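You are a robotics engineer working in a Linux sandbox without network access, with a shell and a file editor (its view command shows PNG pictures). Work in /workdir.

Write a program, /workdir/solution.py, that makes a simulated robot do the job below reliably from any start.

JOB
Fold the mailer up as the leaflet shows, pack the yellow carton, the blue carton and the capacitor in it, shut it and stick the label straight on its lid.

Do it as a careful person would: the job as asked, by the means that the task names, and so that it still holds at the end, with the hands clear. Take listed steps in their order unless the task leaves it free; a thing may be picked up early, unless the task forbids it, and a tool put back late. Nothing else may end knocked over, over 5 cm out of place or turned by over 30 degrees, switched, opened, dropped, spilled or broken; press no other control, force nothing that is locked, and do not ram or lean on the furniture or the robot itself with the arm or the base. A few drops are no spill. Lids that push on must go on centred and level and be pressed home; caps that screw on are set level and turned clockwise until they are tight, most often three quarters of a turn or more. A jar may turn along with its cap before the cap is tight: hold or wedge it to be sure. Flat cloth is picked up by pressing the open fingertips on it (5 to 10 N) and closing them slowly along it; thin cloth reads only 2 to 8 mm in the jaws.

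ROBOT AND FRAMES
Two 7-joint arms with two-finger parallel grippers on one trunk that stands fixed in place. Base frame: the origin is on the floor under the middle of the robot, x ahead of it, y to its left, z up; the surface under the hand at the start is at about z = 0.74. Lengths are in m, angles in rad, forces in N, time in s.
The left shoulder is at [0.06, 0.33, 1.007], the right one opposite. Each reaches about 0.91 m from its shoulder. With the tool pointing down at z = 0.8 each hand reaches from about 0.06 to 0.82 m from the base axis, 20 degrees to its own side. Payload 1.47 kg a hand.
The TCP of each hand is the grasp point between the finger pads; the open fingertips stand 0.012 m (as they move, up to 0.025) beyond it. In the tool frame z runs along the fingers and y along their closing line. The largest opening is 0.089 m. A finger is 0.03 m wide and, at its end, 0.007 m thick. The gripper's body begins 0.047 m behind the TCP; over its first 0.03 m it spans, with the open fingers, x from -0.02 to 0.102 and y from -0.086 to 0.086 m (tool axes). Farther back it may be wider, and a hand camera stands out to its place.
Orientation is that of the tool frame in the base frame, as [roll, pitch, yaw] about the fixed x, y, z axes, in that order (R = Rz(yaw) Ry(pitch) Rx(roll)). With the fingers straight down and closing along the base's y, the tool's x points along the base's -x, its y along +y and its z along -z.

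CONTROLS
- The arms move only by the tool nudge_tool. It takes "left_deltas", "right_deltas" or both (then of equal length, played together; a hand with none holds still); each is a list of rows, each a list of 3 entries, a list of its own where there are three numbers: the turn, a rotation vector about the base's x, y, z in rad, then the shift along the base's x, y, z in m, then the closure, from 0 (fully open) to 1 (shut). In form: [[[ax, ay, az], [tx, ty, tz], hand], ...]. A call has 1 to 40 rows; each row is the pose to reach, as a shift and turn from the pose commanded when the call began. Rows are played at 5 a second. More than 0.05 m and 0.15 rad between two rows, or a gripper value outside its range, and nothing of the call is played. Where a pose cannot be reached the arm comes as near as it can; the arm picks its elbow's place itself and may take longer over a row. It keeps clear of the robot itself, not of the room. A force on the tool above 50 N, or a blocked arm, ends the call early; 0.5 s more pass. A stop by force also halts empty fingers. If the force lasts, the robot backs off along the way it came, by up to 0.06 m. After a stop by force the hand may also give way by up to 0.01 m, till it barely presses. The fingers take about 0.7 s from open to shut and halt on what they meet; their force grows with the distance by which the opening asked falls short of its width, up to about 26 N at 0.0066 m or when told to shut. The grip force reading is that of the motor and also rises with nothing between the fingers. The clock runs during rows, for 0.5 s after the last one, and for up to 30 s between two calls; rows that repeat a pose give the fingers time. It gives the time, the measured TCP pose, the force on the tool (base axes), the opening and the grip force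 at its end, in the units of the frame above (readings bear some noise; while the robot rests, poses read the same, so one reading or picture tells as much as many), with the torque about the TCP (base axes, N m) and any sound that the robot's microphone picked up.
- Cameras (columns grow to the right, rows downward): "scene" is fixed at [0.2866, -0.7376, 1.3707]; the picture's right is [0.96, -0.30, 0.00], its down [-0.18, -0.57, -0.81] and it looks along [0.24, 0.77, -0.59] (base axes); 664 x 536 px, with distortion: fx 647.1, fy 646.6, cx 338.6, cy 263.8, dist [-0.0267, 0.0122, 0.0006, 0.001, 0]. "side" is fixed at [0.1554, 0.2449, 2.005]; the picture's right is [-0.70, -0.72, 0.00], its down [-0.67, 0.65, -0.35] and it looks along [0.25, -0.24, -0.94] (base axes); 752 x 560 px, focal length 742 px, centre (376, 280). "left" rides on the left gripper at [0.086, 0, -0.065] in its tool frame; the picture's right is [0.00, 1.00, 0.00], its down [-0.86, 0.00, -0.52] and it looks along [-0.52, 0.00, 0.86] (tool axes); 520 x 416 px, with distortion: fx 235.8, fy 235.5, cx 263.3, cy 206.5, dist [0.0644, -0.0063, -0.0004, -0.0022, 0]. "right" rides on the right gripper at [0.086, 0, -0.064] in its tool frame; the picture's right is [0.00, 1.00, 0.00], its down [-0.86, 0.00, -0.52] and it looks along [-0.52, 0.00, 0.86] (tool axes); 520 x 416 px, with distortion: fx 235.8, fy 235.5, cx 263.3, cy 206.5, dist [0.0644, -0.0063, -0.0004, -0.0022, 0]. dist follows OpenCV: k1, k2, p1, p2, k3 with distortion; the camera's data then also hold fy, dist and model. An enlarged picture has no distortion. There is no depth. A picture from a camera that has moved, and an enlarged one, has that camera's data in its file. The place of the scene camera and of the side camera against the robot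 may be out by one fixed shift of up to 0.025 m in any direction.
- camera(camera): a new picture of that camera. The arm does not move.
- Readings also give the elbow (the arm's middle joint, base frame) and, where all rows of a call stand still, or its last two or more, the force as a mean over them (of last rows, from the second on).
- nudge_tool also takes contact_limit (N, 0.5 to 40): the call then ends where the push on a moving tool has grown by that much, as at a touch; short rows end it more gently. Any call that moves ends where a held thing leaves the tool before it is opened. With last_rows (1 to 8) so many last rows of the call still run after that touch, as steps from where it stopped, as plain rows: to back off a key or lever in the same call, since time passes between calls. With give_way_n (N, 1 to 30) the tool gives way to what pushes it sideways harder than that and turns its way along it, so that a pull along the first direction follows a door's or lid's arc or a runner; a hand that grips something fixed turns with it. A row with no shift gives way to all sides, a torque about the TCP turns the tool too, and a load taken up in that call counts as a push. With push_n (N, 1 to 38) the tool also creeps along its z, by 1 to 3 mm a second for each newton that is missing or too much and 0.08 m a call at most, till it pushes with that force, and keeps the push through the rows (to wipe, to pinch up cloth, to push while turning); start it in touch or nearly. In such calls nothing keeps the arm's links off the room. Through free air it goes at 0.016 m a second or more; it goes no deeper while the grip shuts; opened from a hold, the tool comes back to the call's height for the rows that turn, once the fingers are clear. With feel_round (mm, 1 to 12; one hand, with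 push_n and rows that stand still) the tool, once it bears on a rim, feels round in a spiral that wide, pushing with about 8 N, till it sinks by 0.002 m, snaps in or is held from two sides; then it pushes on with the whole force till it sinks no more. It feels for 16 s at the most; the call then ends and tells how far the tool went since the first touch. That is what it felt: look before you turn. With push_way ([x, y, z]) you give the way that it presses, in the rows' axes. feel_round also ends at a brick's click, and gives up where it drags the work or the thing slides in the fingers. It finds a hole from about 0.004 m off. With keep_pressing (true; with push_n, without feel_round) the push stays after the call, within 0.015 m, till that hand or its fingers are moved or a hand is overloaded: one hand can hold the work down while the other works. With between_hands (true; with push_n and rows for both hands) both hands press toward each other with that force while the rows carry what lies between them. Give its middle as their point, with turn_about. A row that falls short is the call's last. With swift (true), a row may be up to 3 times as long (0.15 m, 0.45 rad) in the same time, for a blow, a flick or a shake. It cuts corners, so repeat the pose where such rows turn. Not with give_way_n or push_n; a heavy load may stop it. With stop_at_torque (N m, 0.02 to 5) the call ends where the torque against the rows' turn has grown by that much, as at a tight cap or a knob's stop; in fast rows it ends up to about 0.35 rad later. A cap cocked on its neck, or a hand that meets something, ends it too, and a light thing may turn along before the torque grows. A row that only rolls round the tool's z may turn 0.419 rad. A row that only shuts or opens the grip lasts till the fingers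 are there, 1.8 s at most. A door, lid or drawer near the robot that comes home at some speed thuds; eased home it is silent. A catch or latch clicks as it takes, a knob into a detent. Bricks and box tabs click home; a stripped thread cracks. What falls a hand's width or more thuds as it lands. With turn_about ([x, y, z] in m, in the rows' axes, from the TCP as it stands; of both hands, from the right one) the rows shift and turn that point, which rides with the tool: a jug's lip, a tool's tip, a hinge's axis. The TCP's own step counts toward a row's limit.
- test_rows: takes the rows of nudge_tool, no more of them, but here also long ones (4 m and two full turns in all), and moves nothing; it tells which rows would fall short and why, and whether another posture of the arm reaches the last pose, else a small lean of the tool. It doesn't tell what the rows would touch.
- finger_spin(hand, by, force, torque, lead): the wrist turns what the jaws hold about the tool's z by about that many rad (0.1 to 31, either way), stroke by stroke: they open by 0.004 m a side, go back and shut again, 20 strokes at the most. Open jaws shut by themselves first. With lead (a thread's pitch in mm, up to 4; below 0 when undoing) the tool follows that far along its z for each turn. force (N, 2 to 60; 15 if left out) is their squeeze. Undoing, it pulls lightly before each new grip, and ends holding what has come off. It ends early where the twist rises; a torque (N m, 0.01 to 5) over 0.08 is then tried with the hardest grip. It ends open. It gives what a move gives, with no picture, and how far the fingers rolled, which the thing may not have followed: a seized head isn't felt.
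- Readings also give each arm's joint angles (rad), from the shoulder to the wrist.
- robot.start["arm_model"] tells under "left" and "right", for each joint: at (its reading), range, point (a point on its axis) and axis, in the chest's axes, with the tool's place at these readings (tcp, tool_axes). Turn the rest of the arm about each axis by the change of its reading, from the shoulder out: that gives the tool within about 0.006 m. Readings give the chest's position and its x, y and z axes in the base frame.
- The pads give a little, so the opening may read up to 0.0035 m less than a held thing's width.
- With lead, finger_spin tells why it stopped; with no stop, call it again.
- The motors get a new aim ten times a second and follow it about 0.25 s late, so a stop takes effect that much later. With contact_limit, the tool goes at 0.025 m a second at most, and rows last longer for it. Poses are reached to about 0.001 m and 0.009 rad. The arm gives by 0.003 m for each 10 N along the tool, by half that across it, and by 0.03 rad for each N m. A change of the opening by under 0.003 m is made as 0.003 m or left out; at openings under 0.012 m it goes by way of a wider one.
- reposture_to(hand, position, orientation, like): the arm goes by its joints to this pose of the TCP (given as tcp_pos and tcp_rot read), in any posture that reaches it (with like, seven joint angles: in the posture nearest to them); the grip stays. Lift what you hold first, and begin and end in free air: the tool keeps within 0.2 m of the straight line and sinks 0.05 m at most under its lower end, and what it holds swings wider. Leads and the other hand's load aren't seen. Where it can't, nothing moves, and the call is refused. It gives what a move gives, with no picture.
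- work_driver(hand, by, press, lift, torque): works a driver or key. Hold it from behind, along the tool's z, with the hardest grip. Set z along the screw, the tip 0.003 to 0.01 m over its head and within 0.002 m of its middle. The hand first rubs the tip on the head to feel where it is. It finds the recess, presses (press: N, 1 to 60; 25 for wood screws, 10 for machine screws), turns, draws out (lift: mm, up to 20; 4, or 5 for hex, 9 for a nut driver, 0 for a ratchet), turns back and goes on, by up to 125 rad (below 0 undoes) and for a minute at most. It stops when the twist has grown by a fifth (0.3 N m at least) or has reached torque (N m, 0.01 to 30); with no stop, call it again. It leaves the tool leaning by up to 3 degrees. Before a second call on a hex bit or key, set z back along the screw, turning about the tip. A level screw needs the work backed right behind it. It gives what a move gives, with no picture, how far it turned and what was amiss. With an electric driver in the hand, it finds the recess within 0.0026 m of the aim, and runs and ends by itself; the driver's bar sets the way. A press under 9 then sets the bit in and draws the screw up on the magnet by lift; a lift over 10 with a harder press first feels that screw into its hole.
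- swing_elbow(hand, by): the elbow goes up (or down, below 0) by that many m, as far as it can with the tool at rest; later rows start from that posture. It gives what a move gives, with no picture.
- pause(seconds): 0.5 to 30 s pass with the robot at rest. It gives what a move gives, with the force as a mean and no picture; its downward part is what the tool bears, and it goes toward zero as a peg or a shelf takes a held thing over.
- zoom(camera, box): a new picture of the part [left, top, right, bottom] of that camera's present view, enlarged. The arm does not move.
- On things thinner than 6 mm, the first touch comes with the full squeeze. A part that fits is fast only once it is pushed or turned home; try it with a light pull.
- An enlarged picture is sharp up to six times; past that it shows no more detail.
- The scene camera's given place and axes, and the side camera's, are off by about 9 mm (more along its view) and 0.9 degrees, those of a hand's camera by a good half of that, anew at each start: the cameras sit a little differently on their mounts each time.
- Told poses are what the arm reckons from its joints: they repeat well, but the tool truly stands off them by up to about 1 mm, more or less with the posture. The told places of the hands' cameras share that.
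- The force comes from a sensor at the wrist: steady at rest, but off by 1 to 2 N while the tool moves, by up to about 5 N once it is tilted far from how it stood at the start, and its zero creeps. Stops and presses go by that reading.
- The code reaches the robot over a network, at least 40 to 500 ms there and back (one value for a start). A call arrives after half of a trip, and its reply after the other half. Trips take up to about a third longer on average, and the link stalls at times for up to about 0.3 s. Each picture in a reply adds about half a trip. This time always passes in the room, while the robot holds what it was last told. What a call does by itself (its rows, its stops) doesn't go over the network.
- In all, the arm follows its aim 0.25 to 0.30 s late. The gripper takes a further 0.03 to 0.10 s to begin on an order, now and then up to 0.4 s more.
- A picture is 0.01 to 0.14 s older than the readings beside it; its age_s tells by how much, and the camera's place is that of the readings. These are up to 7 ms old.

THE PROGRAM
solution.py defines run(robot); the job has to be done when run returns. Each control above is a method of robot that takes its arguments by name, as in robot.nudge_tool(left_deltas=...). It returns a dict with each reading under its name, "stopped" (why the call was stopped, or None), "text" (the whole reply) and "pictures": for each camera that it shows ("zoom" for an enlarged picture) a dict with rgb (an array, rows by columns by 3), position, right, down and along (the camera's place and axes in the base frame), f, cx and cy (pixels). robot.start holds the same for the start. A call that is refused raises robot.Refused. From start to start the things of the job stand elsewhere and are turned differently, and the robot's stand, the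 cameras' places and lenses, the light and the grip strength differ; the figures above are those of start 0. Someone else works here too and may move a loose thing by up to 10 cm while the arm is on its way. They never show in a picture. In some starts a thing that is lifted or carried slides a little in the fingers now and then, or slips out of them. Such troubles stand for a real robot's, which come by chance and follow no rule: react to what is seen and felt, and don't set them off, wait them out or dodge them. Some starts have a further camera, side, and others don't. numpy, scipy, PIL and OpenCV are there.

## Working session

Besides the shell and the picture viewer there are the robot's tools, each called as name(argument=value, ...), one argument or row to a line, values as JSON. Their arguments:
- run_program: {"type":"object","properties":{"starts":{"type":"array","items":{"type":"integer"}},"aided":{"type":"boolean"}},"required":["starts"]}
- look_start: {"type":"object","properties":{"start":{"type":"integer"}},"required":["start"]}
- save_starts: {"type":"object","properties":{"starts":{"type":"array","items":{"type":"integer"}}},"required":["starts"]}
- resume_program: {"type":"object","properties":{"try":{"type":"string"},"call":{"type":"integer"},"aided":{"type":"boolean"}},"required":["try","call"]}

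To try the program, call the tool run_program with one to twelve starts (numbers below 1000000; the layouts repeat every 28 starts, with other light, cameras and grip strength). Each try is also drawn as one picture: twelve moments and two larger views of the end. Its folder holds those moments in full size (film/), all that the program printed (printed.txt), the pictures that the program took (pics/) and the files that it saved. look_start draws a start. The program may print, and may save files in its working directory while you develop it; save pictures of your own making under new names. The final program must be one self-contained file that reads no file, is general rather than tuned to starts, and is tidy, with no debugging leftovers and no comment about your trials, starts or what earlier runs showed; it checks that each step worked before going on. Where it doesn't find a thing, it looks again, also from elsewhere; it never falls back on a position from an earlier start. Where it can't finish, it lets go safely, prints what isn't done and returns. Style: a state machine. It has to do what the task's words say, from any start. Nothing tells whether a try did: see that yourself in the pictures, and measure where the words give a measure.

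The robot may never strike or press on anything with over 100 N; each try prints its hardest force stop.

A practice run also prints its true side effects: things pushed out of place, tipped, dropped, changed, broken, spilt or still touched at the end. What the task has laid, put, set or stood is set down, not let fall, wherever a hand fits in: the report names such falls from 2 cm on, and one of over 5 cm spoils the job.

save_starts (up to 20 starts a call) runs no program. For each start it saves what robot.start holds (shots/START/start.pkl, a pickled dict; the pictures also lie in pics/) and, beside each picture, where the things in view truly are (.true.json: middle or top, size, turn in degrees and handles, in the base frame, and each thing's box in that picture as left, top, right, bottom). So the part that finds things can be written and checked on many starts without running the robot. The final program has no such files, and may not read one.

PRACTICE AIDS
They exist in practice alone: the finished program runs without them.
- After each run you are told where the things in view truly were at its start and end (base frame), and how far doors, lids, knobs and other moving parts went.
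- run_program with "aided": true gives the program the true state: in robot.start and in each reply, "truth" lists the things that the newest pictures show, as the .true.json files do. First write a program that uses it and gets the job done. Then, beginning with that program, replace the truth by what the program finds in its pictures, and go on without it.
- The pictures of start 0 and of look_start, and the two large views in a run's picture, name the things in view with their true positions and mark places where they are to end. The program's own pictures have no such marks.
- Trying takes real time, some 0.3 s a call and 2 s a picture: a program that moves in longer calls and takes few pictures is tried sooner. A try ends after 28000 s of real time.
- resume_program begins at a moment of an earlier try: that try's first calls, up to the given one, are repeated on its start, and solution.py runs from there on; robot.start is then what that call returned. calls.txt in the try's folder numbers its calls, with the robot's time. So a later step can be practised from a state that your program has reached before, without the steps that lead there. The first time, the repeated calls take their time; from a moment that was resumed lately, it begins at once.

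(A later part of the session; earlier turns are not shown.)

```bash
cd /workdir; cat dev/motion.py; cat dev/build.py; cat dev/harness.py; cat dev/l.sh
```

```text
import re

import cv2
import numpy as np
from scipy.spatial.transform import Rotation

# Lengths are in mm and angles in degrees; metres and radians appear only at the robot's interface.
HANDS = ('left', 'right')
SIDES = {'left': -1, 'right': 1}
OTHER = {'left': 'right', 'right': 'left'}
TABLE_Z = 740.0
FULL_GAP = 89.0
UP = np.array([0.0, 0.0, 1.0])


def sin(a):
    return np.sin(np.radians(a))


def cos(a):
    return np.cos(np.radians(a))


def wrap(a):
    return (a + 180.0) % 360.0 - 180.0


def unit(v):
    v = np.asarray(v, float)
    return v / np.linalg.norm(v)


def turn(vector):
    """Rotation matrix of a rotation vector in degrees."""
    return cv2.Rodrigues(np.radians(np.asarray(vector, float)))[0]


def yaw_matrix(a):
    return np.array([[cos(a), -sin(a), 0.0], [sin(a), cos(a), 0.0], [0.0, 0.0, 1.0]])


def tip_reach(gap):
    """How far the fingertips stand beyond the TCP at this opening."""
    return np.sqrt(55.0 ** 2 - (gap / 2 - 9.0) ** 2) - 29.9


def spin_and_lean(axes, near):
    """Splits a hand's orientation into its lean and the spin that lies closest to `near`."""
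    back = -axes[:, 2]
    lean = back[:2] / max(np.hypot(*back[:2]), 1e-9) * np.degrees(np.arccos(np.clip(back[2], -1, 1)))
    level = turn([lean[1], -lean[0], 0]) @ axes
    return near + wrap(np.degrees(np.arctan2(level[1, 0], level[0, 0])) - near), lean


class Pose:
    """A hand's pose: where its working point is, how it is turned and how far it is open.

    spin is the bearing of the hand's camera and is not wrapped, so that it also tells which way
    round the wrist has to roll. lean is the tilt of the hand's body, as a horizontal vector.
    point is the working point in tool axes, from the middle between the fingertips.
    """

    def __init__(self, at, spin, lean=(0, 0), gap=0.0, point=(0, 0, 0)):
        self.at = np.array(at, float)
        self.spin = float(spin)
        self.lean = np.array(lean, float)
        self.gap = float(gap)
        self.point = np.array(point, float)

    @property
    def axes(self):
        return turn([-self.lean[1], self.lean[0], 0]) @ yaw_matrix(self.spin) @ np.diag([1.0, -1.0, -1.0])

    @property
    def tcp(self):
        return self.at - self.axes @ (self.point + UP * tip_reach(self.gap))

    def but(self, **changes):
        return Pose(**{**vars(self), **changes})

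    def moved(self, shift):
        return self.but(at=self.at + shift)

    def about(self, point):
        """The same pose, described by another working point."""
        return self.but(at=self.at + self.axes @ (np.asarray(point) - self.point), point=point)

    def turned(self, vector, centre):
        """The pose swung by a rotation vector round a point."""
        spin, lean = spin_and_lean(turn(vector) @ self.axes, self.spin)
        return self.but(at=centre + turn(vector) @ (self.at - centre), spin=spin, lean=lean)

    def toward(self, other, share):
        return Pose(**{k: v + (getattr(other, k) - v) * share for k, v in vars(self).items()})


class Frame:
    """A frame that lies on the table."""

    def __init__(self, x, y, yaw, z=TABLE_Z):
        self.origin = np.array([x, y, z], float)
        self.yaw = float(yaw)
        self.axes = yaw_matrix(yaw)

    def world(self, p):
        return self.origin + np.asarray(p, float) @ self.axes.T

    def local(self, p):
        return (np.asarray(p, float) - self.origin) @ self.axes

    def pose(self, at, spin, lean=(0, 0), gap=0.0, point=(0, 0, 0)):
        return Pose(self.world(at), spin + self.yaw, self.axes[:2, :2] @ lean, gap, point)


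class Setback(Exception):
    """A step has not gone as it should. `redo` names an earlier state to go back to."""

    def __init__(self, reason, redo=None):
        super().__init__(reason)
        self.redo = redo


def check(condition, complaint, redo=None):
    if not condition:
        raise Setback(complaint, redo)


def shoulder(hand):
    return np.array([60.0, -330.0 * SIDES[hand], 1007.0])


def heading(hand, point):
    way = point - shoulder(hand)
    return np.degrees(np.arctan2(way[..., 1], way[..., 0]))


def overreach(hand, tip, pointing):
    """By how much a fingertip's place and direction lie beyond what the arm reaches with ease."""
    wrist = tip - 271 * pointing - shoulder(hand)
    along = (wrist * pointing).sum(-1)
    across = np.sqrt(np.maximum((wrist ** 2).sum(-1) - along ** 2, 0))
    return np.maximum(np.hypot(along, across - 76) - 622, 0)


def within_reach(hand, pose):
    """The pose, drawn toward the shoulder if the arm would be stretched there."""
    tip = pose.about((0, 0, 0)).at
    inward = unit((shoulder(hand) - tip) * [1, 1, 0])
    return pose.moved(inward * 1.3 * overreach(hand, tip - 15 * inward, pose.axes[:, 2]))


def easy_spin(hand, spin, at, limit=150.0):
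    """The spin nearest to this one that keeps the wrist's roll away from its stops."""
    middle = heading(hand, at)
    return float(np.clip(spin, middle - limit, middle + limit))


class Arms:
    """Moves the two hands through lists of poses and keeps the latest readings."""

    def __init__(self, robot):
        self.robot = robot
        self.reply = robot.start
        self.aim, self.bearing, self.clicks = {}, {}, 0
        for hand in HANDS:
            self.aim[hand] = self.measured(hand)

    def gap(self, hand):
        return 1000 * self.reply[hand + '_finger_gap']

    def force(self, hand):
        return np.array(self.reply.get(hand + '_mean force', self.reply[hand + '_force']))

    def measured(self, hand):
        axes = Rotation.from_euler('xyz', self.reply[hand + '_tcp_rot']).as_matrix()
        tcp = 1000 * np.array(self.reply[hand + '_tcp_pos'])
        near = heading(hand, tcp) - SIDES[hand] * np.degrees(self.reply[hand + '_joint angles'][6])
        gap = np.clip(self.gap(hand), 0, FULL_GAP)
        return Pose(tcp + axes[:, 2] * tip_reach(gap), *spin_and_lean(axes, near), gap)

    def resync(self, hand):
        """Take the measured pose as the commanded one, keeping the opening that was asked for."""
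        old, now = self.aim[hand], self.measured(hand)
        tip = now.tcp + now.axes[:, 2] * tip_reach(old.gap)
        self.aim[hand] = now.but(at=tip, gap=old.gap).about(old.point)

    def reposture(self, hand, pose):
        """Go to a pose in the arm's usual posture, elbow up."""
        try:
            self.reply = self.robot.reposture_to(
                hand=hand, position=(pose.tcp / 1000).tolist(), like=[0.8, -0.45, -0.3, 2.05, -0.15, 1.5, -2.6],
                orientation=Rotation.from_matrix(pose.axes).as_euler('xyz').tolist())
        except self.robot.Refused:
            return
        self.resync(hand)

    def rows(self, paths, step, swing):
        here = {hand: self.aim[hand] for hand in paths}
        rows = {hand: [] for hand in paths}
        for k in range(max(map(len, paths.values()))):
            goal = {hand: path[min(k, len(path) - 1)] for hand, path in paths.items()}
            count = 1
            for hand, b in goal.items():
                a = here[hand] = here[hand].about(b.point)
                angle = abs(b.spin - a.spin) + np.linalg.norm(b.lean - a.lean)
                way = np.linalg.norm(b.at - a.at) + np.radians(angle) * np.linalg.norm(b.tcp - b.at)
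                only_rolls = np.linalg.norm(b.tcp - a.tcp) + np.linalg.norm(b.lean - a.lean) < 1e-3
                count = max(count, abs(b.spin - a.spin) / 23 if only_rolls else max(way / step, angle / swing))
            count = int(np.ceil(count - 1e-6))
            for hand, b in goal.items():
                rows[hand] += [here[hand].toward(b, (i + 1) / count) for i in range(count)]
            here = goal
        return rows

    def deltas(self, hand, poses):
        start = self.aim[hand]
        return [[Rotation.from_matrix(p.axes @ start.axes.T).as_rotvec().tolist(),
                 ((p.tcp - start.tcp) / 1000).tolist(), float(np.clip(1 - p.gap / FULL_GAP, 0, 1))] for p in poses]

    def attempt(self, paths, step=36.0, swing=8.0, dwell=1, **options):
        """Play a pose or a list of poses for each hand named. Gives the reason of a stop and the rows left."""
        paths = {hand: path if isinstance(path, list) else [path] for hand, path in paths.items()}
        rows = {hand: r + r[-1:] * dwell for hand, r in self.rows(paths, step, swing).items()}
        for k in range(0, max(map(len, rows.values())), 40):
            part = {hand: r[k:k + 40] for hand, r in rows.items()}
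            self.reply = self.robot.nudge_tool(**{h + '_deltas': self.deltas(h, r) for h, r in part.items()}, **options)
            self.aim.update({hand: r[-1] for hand, r in part.items()})
            self.clicks += self.reply['text'].count('click')
            stop = self.reply['stopped'] or ' '.join(re.findall(r'.*short by.*', self.reply['text']))
            if stop:
                row = re.search(r'row (\d+)', stop)
                done = k + (int(row.group(1)) - 1 if row else 0)
                self.aim.update({hand: r[done] for hand, r in rows.items()})
                for hand in HANDS:
                    if self.reply['stopped'] or hand + ' hand' in stop:
                        self.resync(hand)
                return stop, {hand: r[done + (not self.reply['stopped']):len(r) - dwell] for hand, r in rows.items()}
        return None, {}

    def move(self, paths, carrying=False, leeway=6.0, **options):
        """Like attempt, but a stop is a setback.

        Card that merely slips off an empty hand is none, nor is a row that falls short by less than `leeway`.
        """
        for _ in range(16):
            stop, paths = self.attempt(paths, **options)
            if not stop:
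                return
            if self.reply['stopped']:
                if carrying or 'left the tool' not in stop:
                    break
                for hand, (_, force) in list(self.bearing.items()):
                    if hand not in paths:
                        self.bear(hand, force)
            elif any(max(1000 * float(way), 60 * float(angle)) > leeway
                     for way, angle in re.findall(r'short by ([\d.]+) m and ([\d.]+) rad', stop)):
                break
            if not all(paths.values()):
                return
        if self.reply['stopped']:
            self.bearing.clear()
        raise Setback(stop)

    def can_reach(self, hand, poses):
        return 'short' not in self.robot.test_rows(**{hand + '_deltas': self.deltas(hand, poses)})['text']

    def bear(self, hand, force):
        """Press straight down and keep pressing. The shift makes up for the arm's sideways give."""
        shift = unit((shoulder(hand) - self.aim[hand].at) * [1, 1, 0]) * 0.3 * force
        self.move({hand: self.aim[hand].moved(shift)}, step=1.2, dwell=6,
                  push_n=force, push_way=[0, 0, -1], keep_pressing=True)
        self.bearing[hand] = shift, force

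    def ease(self, hand):
        """Take the pressure off without dragging what lies under the hand."""
        if hand in self.bearing:
            shift, force = self.bearing.pop(hand)
            self.move({hand: self.aim[hand].moved(UP * 0.65 * force - shift)}, step=6)
            self.resync(hand)

    def wait(self, seconds):
        self.reply = self.robot.pause(seconds=seconds)
#!/usr/bin/env python3
"""build.py [final] [stop=STATE] [fails=N] [resume=path/state_NAME_CALL.pkl] -> solution.py"""
import sys,os,base64,zlib
os.chdir('/workdir'); o=dict(a.split('=',1) if '=' in a else (a,1) for a in sys.argv[1:])
s=''.join(open('dev/%s.py'%f).read() for f in ('motion','model','vision','plan','folds','job'))
if 'final' not in o:
    first,blob='survey','None'
    if 'resume' in o:
        first=o.get('first') or ' '.join(os.path.basename(o['resume'])[:-4].split('_')[1:-1])
        blob='__import__("zlib").decompress(__import__("base64").b64decode(%r))'%base64.b64encode(zlib.compress(open(o['resume'],'rb').read())).decode()
    s+=open('dev/harness.py').read()+'\nSTOP=%r; MAXFAIL=%d; FIRST=%r\nRESUME=%s\n'%(o.get('stop'),int(o.get('fails',0)),first,blob)
    if 'patch' in o: s+=open(o['patch']).read()
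open('solution.py','w').write(s); compile(s,'solution.py','exec'); print(len(s.split('\n')),'lines')


# ================================================================ development harness (not part of the final program)
import pickle, time, os, sys, traceback
from PIL import Image
LOG = open('log.txt', 'w')
def fmt(x):
    if isinstance(x, np.ndarray): return '[' + ','.join('%.1f' % v for v in x.ravel()).replace('.0', '') + ']'
    return '%.2f' % x if isinstance(x, (float, np.floating)) else str(x)
def log(*a): print(*map(fmt, a), file=LOG, flush=True)
_print = print
def print(*a, **k):
    if k: return _print(*a, **k)
    log('!!', *a); _print(*[str(x)[:110] for x in a])
NAMES = {'front wall': 'front', 'back wall': 'back', 'tuck flap': 'tuck', 'outer wall': 'outer', 'wall top': 'top', 'inner wall': 'inner', 'lid wing': 'wing'}
def true_name(n):
    n = n[7:]
    for k, v in NAMES.items(): n = n.replace(k, v)
    return n
def short(n): return n.replace('left ', 'L').replace('right ', 'R').replace('front ear', 'fe').replace('back ear', 'be').replace('front', 'F').replace('back', 'B').replace('outer', 'out').replace('inner', 'in').replace('wing', 'w')
class Proxy:
    def __init__(s, robot): s._r = robot; s.calls = 0; s.T = {}; s.fresh = {}; s.time = 0; s.shots = []; s.take(robot.start)
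    def take(s, z):
        s.time = z.get('time', s.time); s.fresh = {t['name']: t for t in z.get('truth', [])}; s.T.update(s.fresh)
    def __getattr__(s, k):
        f = getattr(s._r, k)
        if k in ('start', 'Refused'): return f
        def g(**kw):
            s.calls += 1; z = f(**kw); s.take(z); return z
        return g
G = {}
def true_frame(n):
    t = G['r'].T.get(n)
    return t and Frame(1000 * t['centre'][0], 1000 * t['centre'][1], t['yaw'])
def true_angles(T): return {true_name(n): t['now'] for n, t in T.items() if 'now' in t}
def off(F, n, m=360):
    t = true_frame(n)
    return np.r_[t.local(F.origin)[:2], (F.yaw - t.yaw + m / 2) % m - m / 2] if t else ''
def dump(tag, obj):
    G['n'] = G.get('n', 0) + 1
    pickle.dump(obj, open('d%04d_%s.pkl' % (G['r'].calls, tag), 'wb'))
_shoot = Eyes.shoot
def shoot(self, hand, solids=None, margin=30.0):
    r = G['r']; zoom = r._r.zoom; got = {}
    v = _shoot(self, hand, solids, margin)
    return v
_init = View.__init__
def vinit(self, shot, hand, poses, error):
    self.raw = ({k: shot[k] for k in ('position', 'right', 'down', 'along', 'f', 'cx', 'cy')}, cv2.imencode('.jpg', shot['rgb'], [1, 97])[1], hand, {h: vars(p) for h, p in poses.items()})
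    _init(self, shot, hand, poses, error)
View.__init__ = vinit
def raw(views): return [(*v.raw, v.error) for v in views]
_fm = fit_mailer
def fit_mailer(views, mailer, slack, creases=()):
    t0 = time.process_time(); seen, fit = _fm(views, mailer, slack, creases); T = G['r'].T; A = true_angles(T)
    dump('mailer', dict(views=raw(views), frame=frame_values(mailer.frame), angles=mailer.angles, slack=slack, creases=creases, T=T))
    show = [n for n in creases if creases[n] > 5 or abs(seen.angles[n] - A.get(n, seen.angles[n])) > 5]
    log('  look', G['r'].calls, ''.join(v.hand[0] for v in views), 'sup', fit.support, 'err', off(seen.frame, 'mailer'), *['%s=%.0f/%.0f' % (short(n), seen.angles[n], A.get(n, np.nan)) for n in show], 'moved', np.r_[mailer.frame.local(seen.frame.origin)[:2], wrap(seen.frame.yaw - mailer.frame.yaw)])
    return seen, fit
_fi = fit_item
def fit_item(views, name, item, slack):
    seen, fit = _fi(views, name, item, slack)
    dump('item', dict(views=raw(views), name=name, frame=frame_values(item.frame) + [item.frame.origin[2]], size=item.size, slack=slack, T=G['r'].T))
    log('  item', G['r'].calls, name[:4], 'sup', fit.support, 'err', off(seen.frame, name, 90 if name[0] == 'b' else 180))
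    return seen, fit
_cal = calibrate
def calibrate(views, mailer):
    b, E, fit = _cal(views, mailer); dump('survey', dict(views=raw(views), T=G['r'].T)); log('  cal sup', fit.support, 'err', off(b.frame, 'mailer'), *E.values())
    return b, E, fit
_att = Arms.attempt
def attempt(self, paths, *a, **k):
    out = _att(self, paths, *a, **k); r = self.reply; job = G['job']
    F = job.mailer.frame if job.mailer else job.place
    notes = [l[:170] for l in r['text'].split('\n') if 'heard' in l]
    where = [f.name for f in traceback.extract_stack() if f.name not in ('attempt', 'move', 'run', 'enter', 'enter2', '<module>', 'travel', '<lambda>')][-1]
    line = [G['r'].calls, 't%.0f' % r['time'], where]
    for h in HANDS:
        if h in paths or h in self.bearing:
            line += [h[0], F.local(self.measured(h).about(self.aim[h].point).at), self.force(h) @ F.axes, 'g%.1f' % self.gap(h)]
    A = true_angles(G['r'].fresh); last = G.setdefault('A', {})
    ch = {n: v for n, v in A.items() if abs(v - last.get(n, 0)) >= 2}; last.update(ch)
    line += ['|'] + ['%s=%.0f' % (short(n), v) for n, v in ch.items()]
    if 'mailer' in G['r'].fresh:
        e = -off(F, 'mailer')
        if np.abs(e).max() > 1.5: line += ['M', e]
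    bad = out[0] or any('short' in n for n in notes)
    log('  *' if bad else '  .', *line, (out[0] or '').replace('out of reach, approached as far as the arm can','').replace('; the commanded pose is now the measured one','')[:150], *notes)
    return out
Arms.attempt = attempt
def pack_state(job):
    P = lambda p: vars(p)
    FV = lambda f: [*frame_values(f), f.origin[2]]
    return dict(aim={h: P(p) for h, p in job.arms.aim.items()}, bearing=job.arms.bearing, reply={k: v for k, v in job.arms.reply.items() if k != 'pictures'},
                eyes=(job.eyes.errors, job.eyes.mounts), place=FV(job.place), mailer=job.mailer and (FV(job.mailer.frame), job.mailer.angles), table=job.table and vars(job.table),
                label=job.label and (FV(job.label.frame), job.label.size), items={n: (FV(i.frame), i.size) for n, i in job.items.items()}, hold=job.hold, calls=G['r'].calls, T=G['r'].T,
                extra={k: v for k, v in vars(job).items() if isinstance(v, (bool, int, float, str, set, list))})
def unpack_state(S, robot):
    job = Job.__new__(Job); job.robot = robot; job.working = (); job.unsure = False; vars(job).update(S['extra'])
    a = job.arms = Arms.__new__(Arms); a.robot = robot; a.reply = S['reply']; a.bearing = S['bearing']; a.clicks = 0; a.aim = {h: Pose(**p) for h, p in S['aim'].items()}
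    e = job.eyes = Eyes.__new__(Eyes); e.robot = robot; e.arms = a; e.errors, e.mounts = S['eyes']
    job.place = Frame(*S['place']); job.mailer = S['mailer'] and Mailer(Frame(*S['mailer'][0]), S['mailer'][1]); job.hold = S['hold']
    job.table = None
    if S['table']: job.table = Table.__new__(Table); vars(job.table).update(S['table'])
    job.label = S['label'] and Item(Frame(*S['label'][0]), S['label'][1]); job.items = {n: Item(Frame(*f), z) for n, (f, z) in S['items'].items()}
    robot.calls = S['calls']; robot.T = {**S['T'], **robot.T}
    return job
class Halt(BaseException): pass
_enter = Job.enter
def enter2(self, state):
    pickle.dump(pack_state(self), open('state_%s_%d.pkl' % (state.replace(' ', '_'), G['r'].calls), 'wb'))
    log('==', state, 'call', G['r'].calls, 't%.0f' % G['r'].time, 'real%.0f' % (time.time() - G['t0']), *(['place', np.array(frame_values(self.place)), 'edge', self.table.edge] if state == 'align' else []))
    if state == STOP: raise Halt
    _enter(self, state)
Job.enter = enter2
_wd = Job.withdraw
def withdraw(self):
    G['fails'] = G.get('fails', 0) + 1
    if G['fails'] > MAXFAIL: raise Halt
    _wd(self)
Job.withdraw = withdraw
def run(robot):
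    r = G['r'] = Proxy(robot); G['t0'] = time.time()
    job = G['job'] = unpack_state(pickle.loads(RESUME), r) if RESUME else Job(r)
    try: job.run(FIRST)
    except Halt: pass
    except Exception: log(traceback.format_exc()); _print(traceback.format_exc()[-500:])
    log('== end call', r.calls, 't%.0f' % r.time, 'real%.0f' % (time.time() - G['t0']))
#!/bin/bash
# l.sh [-v] [run-prefix] : logs of the last run_program call (-v: with every move); FROM=regex, TO=regex limit the range
cd /workdir; V='^  \. '; [ "$1" = -v ] && { V='^zzz'; shift; }
E=\$; [ -n "$TO" ] && E="/$TO/"; p=${1:-$(ls runs | tail -1 | cut -d_ -f1)}
for d in runs/$p*; do echo "### $d"; sed -n "/${FROM:-.}/,$E p" $d/log.txt 2>/dev/null | grep -av "$V" | grep -av "${X:-^zzz}" | cut -c1-${W:-230} | tail -n ${N:-200}; done; date +%T
```

```bash
cd /workdir; sed -n 1,330p dev/job.py
```

```text
# ---------------------------------------------------------------- the job
FLOOR = Frame(0, 0, 0)
# Each state: what it achieves, the method that does it, and that method's arguments.
STATES = {
    'survey': ('find the things on the table', 'survey'),
    'align': ('lay the blank out in front of the robot', 'align'),
    'crease': ('raise the front and the back wall off the table', 'start_creases'),
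    'back': ('fold the back wall up', 'fold_back'),
    'front': ('fold the front wall up', 'fold_front'),
    'right ears': ('fold the right ears in', 'fold_ears', 'right'),
    'left ears': ('fold the left ears in', 'fold_ears', 'left'),
    'left side': ('raise the left side', 'raise_side', 'left'),
    'left lock': ('roll the left side wall in', 'roll_side', 'left'),
    'right side': ('raise the right side', 'raise_side', 'right'),
    'right lock': ('roll the right side wall in', 'roll_side', 'right'),
    'yellow': ('pack the yellow carton', 'pack', 'yellow carton', -47.5),
    'blue': ('pack the blue carton', 'pack', 'blue carton', 45.0),
    'capacitor': ('pack the capacitor', 'pack', 'capacitor', -2.0),
    'right wing': ('fold the right wing in', 'fold_wing', 'right'),
    'left wing': ('fold the left wing in', 'fold_wing', 'left'),
    'tuck': ('fold the tuck flap in', 'fold_tuck'),
    'shut': ('shut the lid', 'shut_lid'),
    'label': ('stick the label on the lid', 'stick_label')}
TRIES = 6


class Job:
    def __init__(self, robot):
        self.robot = robot
        self.arms = Arms(robot)
        self.eyes = Eyes(robot, self.arms)
        self.place = Frame(470, 0, -90)
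        self.mailer = self.table = self.label = self.hold = None
        self.items, self.working, self.unsure = {}, (), False

    def run(self, state='survey'):
        order, failures = list(STATES), dict.fromkeys(STATES, 0)
        while state:
            try:
                self.enter(state)
                state = dict(zip(order, order[1:])).get(state)
            except (Setback, self.robot.Refused) as trouble:
                print(f'{state}: {trouble}')
                failures[state] += 1
                self.withdraw()
                if failures[state] >= TRIES:
                    print('Not done:', '; '.join(STATES[name][0] for name in order[order.index(state):]))
                    return
                state = getattr(trouble, 'redo', None) or state
        print('The mailer is folded, packed, shut and labelled.')

    def enter(self, state):
        _, method, *arguments = STATES[state]
        if self.unsure and state != 'survey':
            self.look({name: self.mailer.angles[name] for name in self.working})
        self.working, self.unsure = (), False
        getattr(self, method)(*arguments)

    # ------------------------------------------------------------ getting about
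    def resting(self, hand, spin, gap=0.0):
        at = self.place.world((SIDES[hand] * 230, -80, 260))
        return Pose(at, easy_spin(hand, spin, at), gap=gap)

    def travel(self, paths, **options):
        """From free air to the given poses, by way of the resting places, where the wrists roll and an idle hand waits."""
        ways = {}
        for hand, now in self.arms.aim.items():
            if hand in paths:
                first = paths[hand][0]
                ways[hand] = [self.resting(hand, pose.spin, first.gap) for pose in (now, first)] + paths[hand]
            elif now.at[2] > TABLE_Z + 200 and np.linalg.norm(now.at - self.resting(hand, now.spin).at) > 40:
                ways[hand] = [self.resting(hand, now.spin)]
        self.arms.move(ways, **options)

    def view_from(self, poses):
        self.travel({hand: [within_reach(hand, pose)] for hand, pose in poses.items()}, leeway=60)

    def rest(self, *hands):
        self.arms.move({hand: self.resting(hand, self.arms.aim[hand].spin) for hand in hands})

    def rise(self, hand):
        pose = self.arms.aim[hand]
        self.arms.move({hand: within_reach(hand, pose.moved(UP * max(TABLE_Z + 240 - pose.at[2], 0)))}, leeway=40)

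    def along(self, u, v, z):
        return self.mailer.frame.axes @ (u, v, z)

    def back_out(self, hand):
        """Let go of whatever is between the fingers, draw them out lengthwise and go up."""
        arms = self.arms
        arms.ease(hand)
        pose = arms.aim[hand]
        if arms.gap(hand) > pose.gap + 1.2:
            pose = pose.but(gap=min(arms.gap(hand) + (10 if arms.gap(hand) > 20 else 30), FULL_GAP))
            arms.move({hand: pose})
        if pose.at[2] < TABLE_Z + 230:
            arms.move({hand: pose.moved(-45 * pose.axes[:, 2])}, leeway=20)
            self.rise(hand)
        self.rest(hand)

    def withdraw(self):
        """Take both hands away from the work after a setback, the holding one last."""
        for hand in sorted(HANDS, key=lambda h: bool(self.hold) and h == self.hold[0]):
            for _ in range(3):
                try:
                    self.back_out(hand)
                    break
                except (Setback, self.robot.Refused):
                    self.arms.resync(hand)
        self.hold, self.unsure = None, True

    # ------------------------------------------------------------ holding the mailer
    def release(self):
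        if self.hold:
            self.back_out(self.hold[0])
            self.hold = None

    def pin(self, hand, pose, force):
        self.travel({hand: [pose.moved(UP * 110), pose.moved(UP * 30), pose.moved(UP * 1.5)]})
        self.arms.bear(hand, force)

    def hold_side_panel(self):
        if self.hold != ('right', 'panel'):
            self.release()
            self.hold = 'right', 'panel'
            self.pin('right', pin_pose(self.mailer, 'right', 165, 0, (15, 0)), 26)

    def hold_rim(self):
        if self.hold != ('right', 'rim'):
            if self.astray():
                self.hold_wall('right', 'side')
            self.release()
            self.hold = 'right', 'rim'
            self.pin('right', rim_pose(self.mailer), 11)
            self.look()

    def astray(self):
        frame = self.mailer.frame
        return np.linalg.norm(frame.origin - self.place.origin) > 35 or abs(wrap(frame.yaw - self.place.yaw)) > 10

    def hold_wall(self, hand, wall):
        """Grip the front or a side wall, draw the mailer back to its place if it has strayed, and press it down."""
        if self.hold == (hand, wall):
            return
        self.release()
        arms, self.hold = self.arms, (hand, wall)
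        pose = wall_pose(self.mailer, hand, wall)
        above = pose.moved(-40 * pose.axes[:, 2])
        self.travel({hand: [within_reach(hand, above.moved(UP * 90)), above, pose]})
        arms.move({hand: pose.but(gap=0)})
        check(abs(arms.gap(hand) - (10.5 if wall == 'side' else 3.5)) < 2.5, f'the fingers are not on the {wall} wall')
        if self.astray():
            self.mailer = Mailer(self.place, self.mailer.angles)
            arms.move({hand: wall_pose(self.mailer, hand, wall).but(gap=0)}, step=8, swing=3)
        arms.bear(hand, 12)
        self.assume({'front': 88})
        self.look(facing=wall == 'front')

    # ------------------------------------------------------------ looking
    def station(self, hand, target, distance, facing):
        s = SIDES[hand]
        tilt, spin = ((s * 8, -20), FACING[hand] - s * 28) if facing else ((s * 38, -12), OUTWARD[hand])
        return self.eyes.aimed(hand, target, self.place.axes[:2, :2] @ tilt, distance, spin + self.place.yaw)

    def look(self, expected=(), slack=4.0, facing=False):
        """Measure the mailer with the free hands' cameras. `expected` guesses at folds that have changed."""
        expected = dict(expected)
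        guess = self.mailer.folded(expected)
        hands = [hand for hand in HANDS if not self.hold or hand != self.hold[0]]
        for slack, give in ((slack, 3.0), (30.0, 15.0), (6.0, 8.0), (30.0, 15.0), (6.0, 8.0)):
            flat = guess.angles['back'] < 60
            target = guess.frame.world(MIDDLE if flat else (0, 15, 50))
            self.view_from({hand: self.station(hand, target, 400 if flat else 345, facing) for hand in hands})
            views = [self.eyes.shoot(hand, guess.solids(), 15 + 5 * slack) for hand in hands]
            creases = {**dict.fromkeys(guess.springy(), give), **dict.fromkeys(expected, 30.0)}
            seen, fit = fit_mailer(views, guess, slack, creases)
            if slack > 20:
                guess = Mailer(seen.frame, guess.angles)
            elif fit.support > 0.5:
                self.mailer = seen
                return seen.angles
        raise Setback('the mailer does not look as it should')

    def assume(self, angles):
        self.mailer = self.mailer.folded(angles)

    def overview(self, stations):
        views = []
        for x, y, z, lean in stations:
            self.arms.move({hand: FLOOR.pose((x, -s * y, z), s * 180, (lean, 0)) for hand, s in SIDES.items()})
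            views += [self.eyes.shoot(hand) for hand in HANDS]
        return views

    def look_at_label(self):
        for distance in (210, 340, 210):
            at = self.label.frame.origin
            spin = heading('right', at) - 60
            self.view_from({'right': self.eyes.aimed('right', at, (-8, -8), distance, spin, FULL_GAP)})
            views = [self.eyes.shoot('right', self.label.solids(), 0.45 * distance)]
            label, fit = fit_item(views, 'label', find_label(views)[1], 8)
            if fit.support > 0.6:
                moved, self.label = np.linalg.norm(label.frame.origin - at), label
                if distance == 210 and moved < 45:
                    return
        raise Setback('the label is not to be seen on its feeder')

    def survey(self):
        for hand, s in SIDES.items():
            self.arms.reposture(hand, FLOOR.pose((380, -s * 200, 350), s * 180, gap=FULL_GAP))
        views = []
        for stations in (((340, 200, 350, 6), (560, 200, 330, -10)), ((420, 330, 380, 0), (520, 110, 380, -8))):
            views += self.overview(stations)
            found = [find_blank(views), find_label(views)] + [find_item(views, name, IN_REACH) for name in ITEMS]
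            if min(score for score, _ in found) > 0.35:
                break
        else:
            raise Setback('not all the things of the job are to be seen')
        self.mailer, self.label, *items = (thing for _, thing in found)
        self.view_from({hand: self.eyes.aimed(hand, self.mailer.frame.world(MIDDLE), (-12, -36 * s), 440, -90 * s)
                        for hand, s in SIDES.items()})
        views += [self.eyes.shoot(hand, self.mailer.solids(), 50) for hand in HANDS]
        self.mailer, self.eyes.errors, fit = calibrate(views, self.mailer)
        check(fit.support > 0.75, 'the pictures of the blank disagree')
        for view in views:
            view.correct(self.eyes.errors[view.hand])
        self.items = {name: fit_item(views[:-2], name, item, 8)[0] for name, item in zip(ITEMS, items)}
        self.look_at_label()
        things = [self.mailer, *self.items.values()]
        nearest = min([self.mailer.frame.world(MIDDLE)[0]] + [item.frame.origin[0] for item in self.items.values()])
        clutter = find_clutter(views[:-2], [solid for thing in things for solid in thing.solids()])
        self.table = Table(find_table_edge(views[:-2], nearest - 15), clutter, self.label)
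        self.place = self.table.work_place(self.mailer, list(self.items.values()))

    def search(self, name, hand):
        """Look for an item from high up, at first round where it was, then all over the table."""
        at = self.items[name].frame.origin
        for target, radius in ((at, 190), (self.place.world((SIDES[hand] * 220, 100, 0)), 900)):
            views = []
            for tilt, spin in (((-18, 0), -130), ((-5, 22), 90)):
                self.view_from({hand: self.eyes.aimed(hand, target, np.multiply(tilt, (1, -SIDES[hand])), 370, -spin * SIDES[hand])})
                views.append(self.eyes.shoot(hand))
            score, item = find_item(views, name, IN_REACH & (np.linalg.norm(GRID - at[:2], axis=2) < radius))
            if score > 0.35:
                self.items[name] = fit_item(views, name, item, 8)[0]
                return
        raise Setback(f'the {name} is not to be seen')

    # ------------------------------------------------------------ moving items
    def others(self, name):
        return [item for other, item in self.items.items() if other != name]

    def tall_room(self):
        return distance_to(cells_of([s[:, :2] for s in self.mailer.solids() if s[:, 2].max() > TABLE_Z + 40], (0, 0, 0)))

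    def fetch(self, name, for_packing, shallow=False):
        """Take hold of an item. Gives the hand, and whether the item can go into the mailer like that."""
        hand = hover = None
        for _ in range(6):
            grasps = {h: self.table.grasp(h, self.items[name], self.others(name), self.tall_room(), for_packing)
                      for h in ([hand] if hand else HANDS)}
            hand = min(grasps, key=lambda h: grasps[h][0])
            _, pose, packable = grasps[hand]
            if hover and np.linalg.norm(pose.at - hover.at) < 12 and abs(pose.spin - hover.spin) < 15:
                break
            if hover:
                self.rise(hand)
            self.travel({hand: [within_reach(hand, pose.moved(UP * 235)), pose.moved(UP * 80)]}, leeway=25)
            hover = pose
            item, fit = fit_item([self.eyes.shoot(hand, self.items[name].solids(), 45)], name, self.items[name], 8)
            if fit.support > 0.3:
                self.items[name] = item
            else:
                self.rise(hand)
                self.search(name, hand)
                hover = None
        else:
            raise Setback(f'the {name} is not where it is expected')
        width, pose = pose.gap - 16, pose.moved(UP * 2.5 * shallow)
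        self.arms.move({hand: [pose.moved(UP * 45), pose]}, step=18)
        self.arms.move({hand: pose.but(gap=width - 7)})
        check(abs(self.arms.gap(hand) - width + 1) < 4, f'the {name} is not between the fingers')
        return hand, packable

    def put_down(self, name, hand, goal, way_in=()):
        """Carry the item low over the table, along `way_in` if there is one, and set it down. If stopped, put it back."""
        arms, item, start, width = self.arms, self.items[name], self.arms.aim[hand], self.arms.gap(hand)
        lifted = start.moved(UP * 27)
        way = [lifted, *self.table.carry_way(hand, lifted, [*way_in, goal][0], self.tall_room()), *way_in, goal.moved(UP * 10)]
        try:
            arms.move({hand: way}, carrying=True, step=24)
            check(abs(arms.gap(hand) - width) < 4, f'the {name} has slipped')
        except Setback:
            if abs(arms.gap(hand) - width) < 4:
                passed = np.argmin([np.linalg.norm(pose.at - arms.aim[hand].at) for pose in way])
                arms.move({hand: way[passed::-1]}, carrying=True, step=24)
                arms.attempt({hand: start}, step=5, contact_limit=5)
            raise
        else:
            arms.attempt({hand: goal}, step=5, contact_limit=5)
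        finally:
            end = arms.aim[hand]
            self.items[name] = self.lying(name, *end.at[:2], item.frame.yaw + end.spin - start.spin)
        arms.move({hand: end.but(gap=width + 6)})
        arms.move({hand: arms.aim[hand].moved(UP * 32)}, step=12)

    def lying(self, name, x, y, yaw):
        on_card = lookup(cells_of([solid[:, :2] for solid in self.mailer.solids()], (0, 0, 0)), np.array([x, y]))
        return Item(Frame(x, y, yaw, TABLE_Z + CARD * on_card), ITEMS[name])

    def set_aside(self, name, hand, taken, near):
        pose = self.arms.aim[hand]
        spot = self.table.parking_place(hand, taken, self.others(name), near)
        down = pose.but(at=np.r_[spot[:2], TABLE_Z + pose.at[2] - self.items[name].frame.origin[2] + 0.5])
        self.put_down(name, hand, down)
        self.rise(hand)

    def put_in(self, name, u):
        """Carry an item over a side wall and set it down on the mailer's floor."""
        hand, packable = self.fetch(name, True, shallow=abs(u) < 23)
        s, frame, pose = SIDES[hand], self.mailer.frame, self.arms.aim[hand]
        if not packable:
            self.set_aside(name, hand, cells_of([rectangle(360, 260, 0, 30)], frame_values(frame)), frame.world((s * 250, 0, 0)))
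            raise Setback(f'the {name} has to be taken anew')
        lean, height = np.linalg.norm(pose.lean), pose.at[2] - self.items[name].frame.origin[2]

        def carry(u, v, z):
            return frame.pose((u, v, height + z), FACING[hand], (0, -lean), pose.gap)
```

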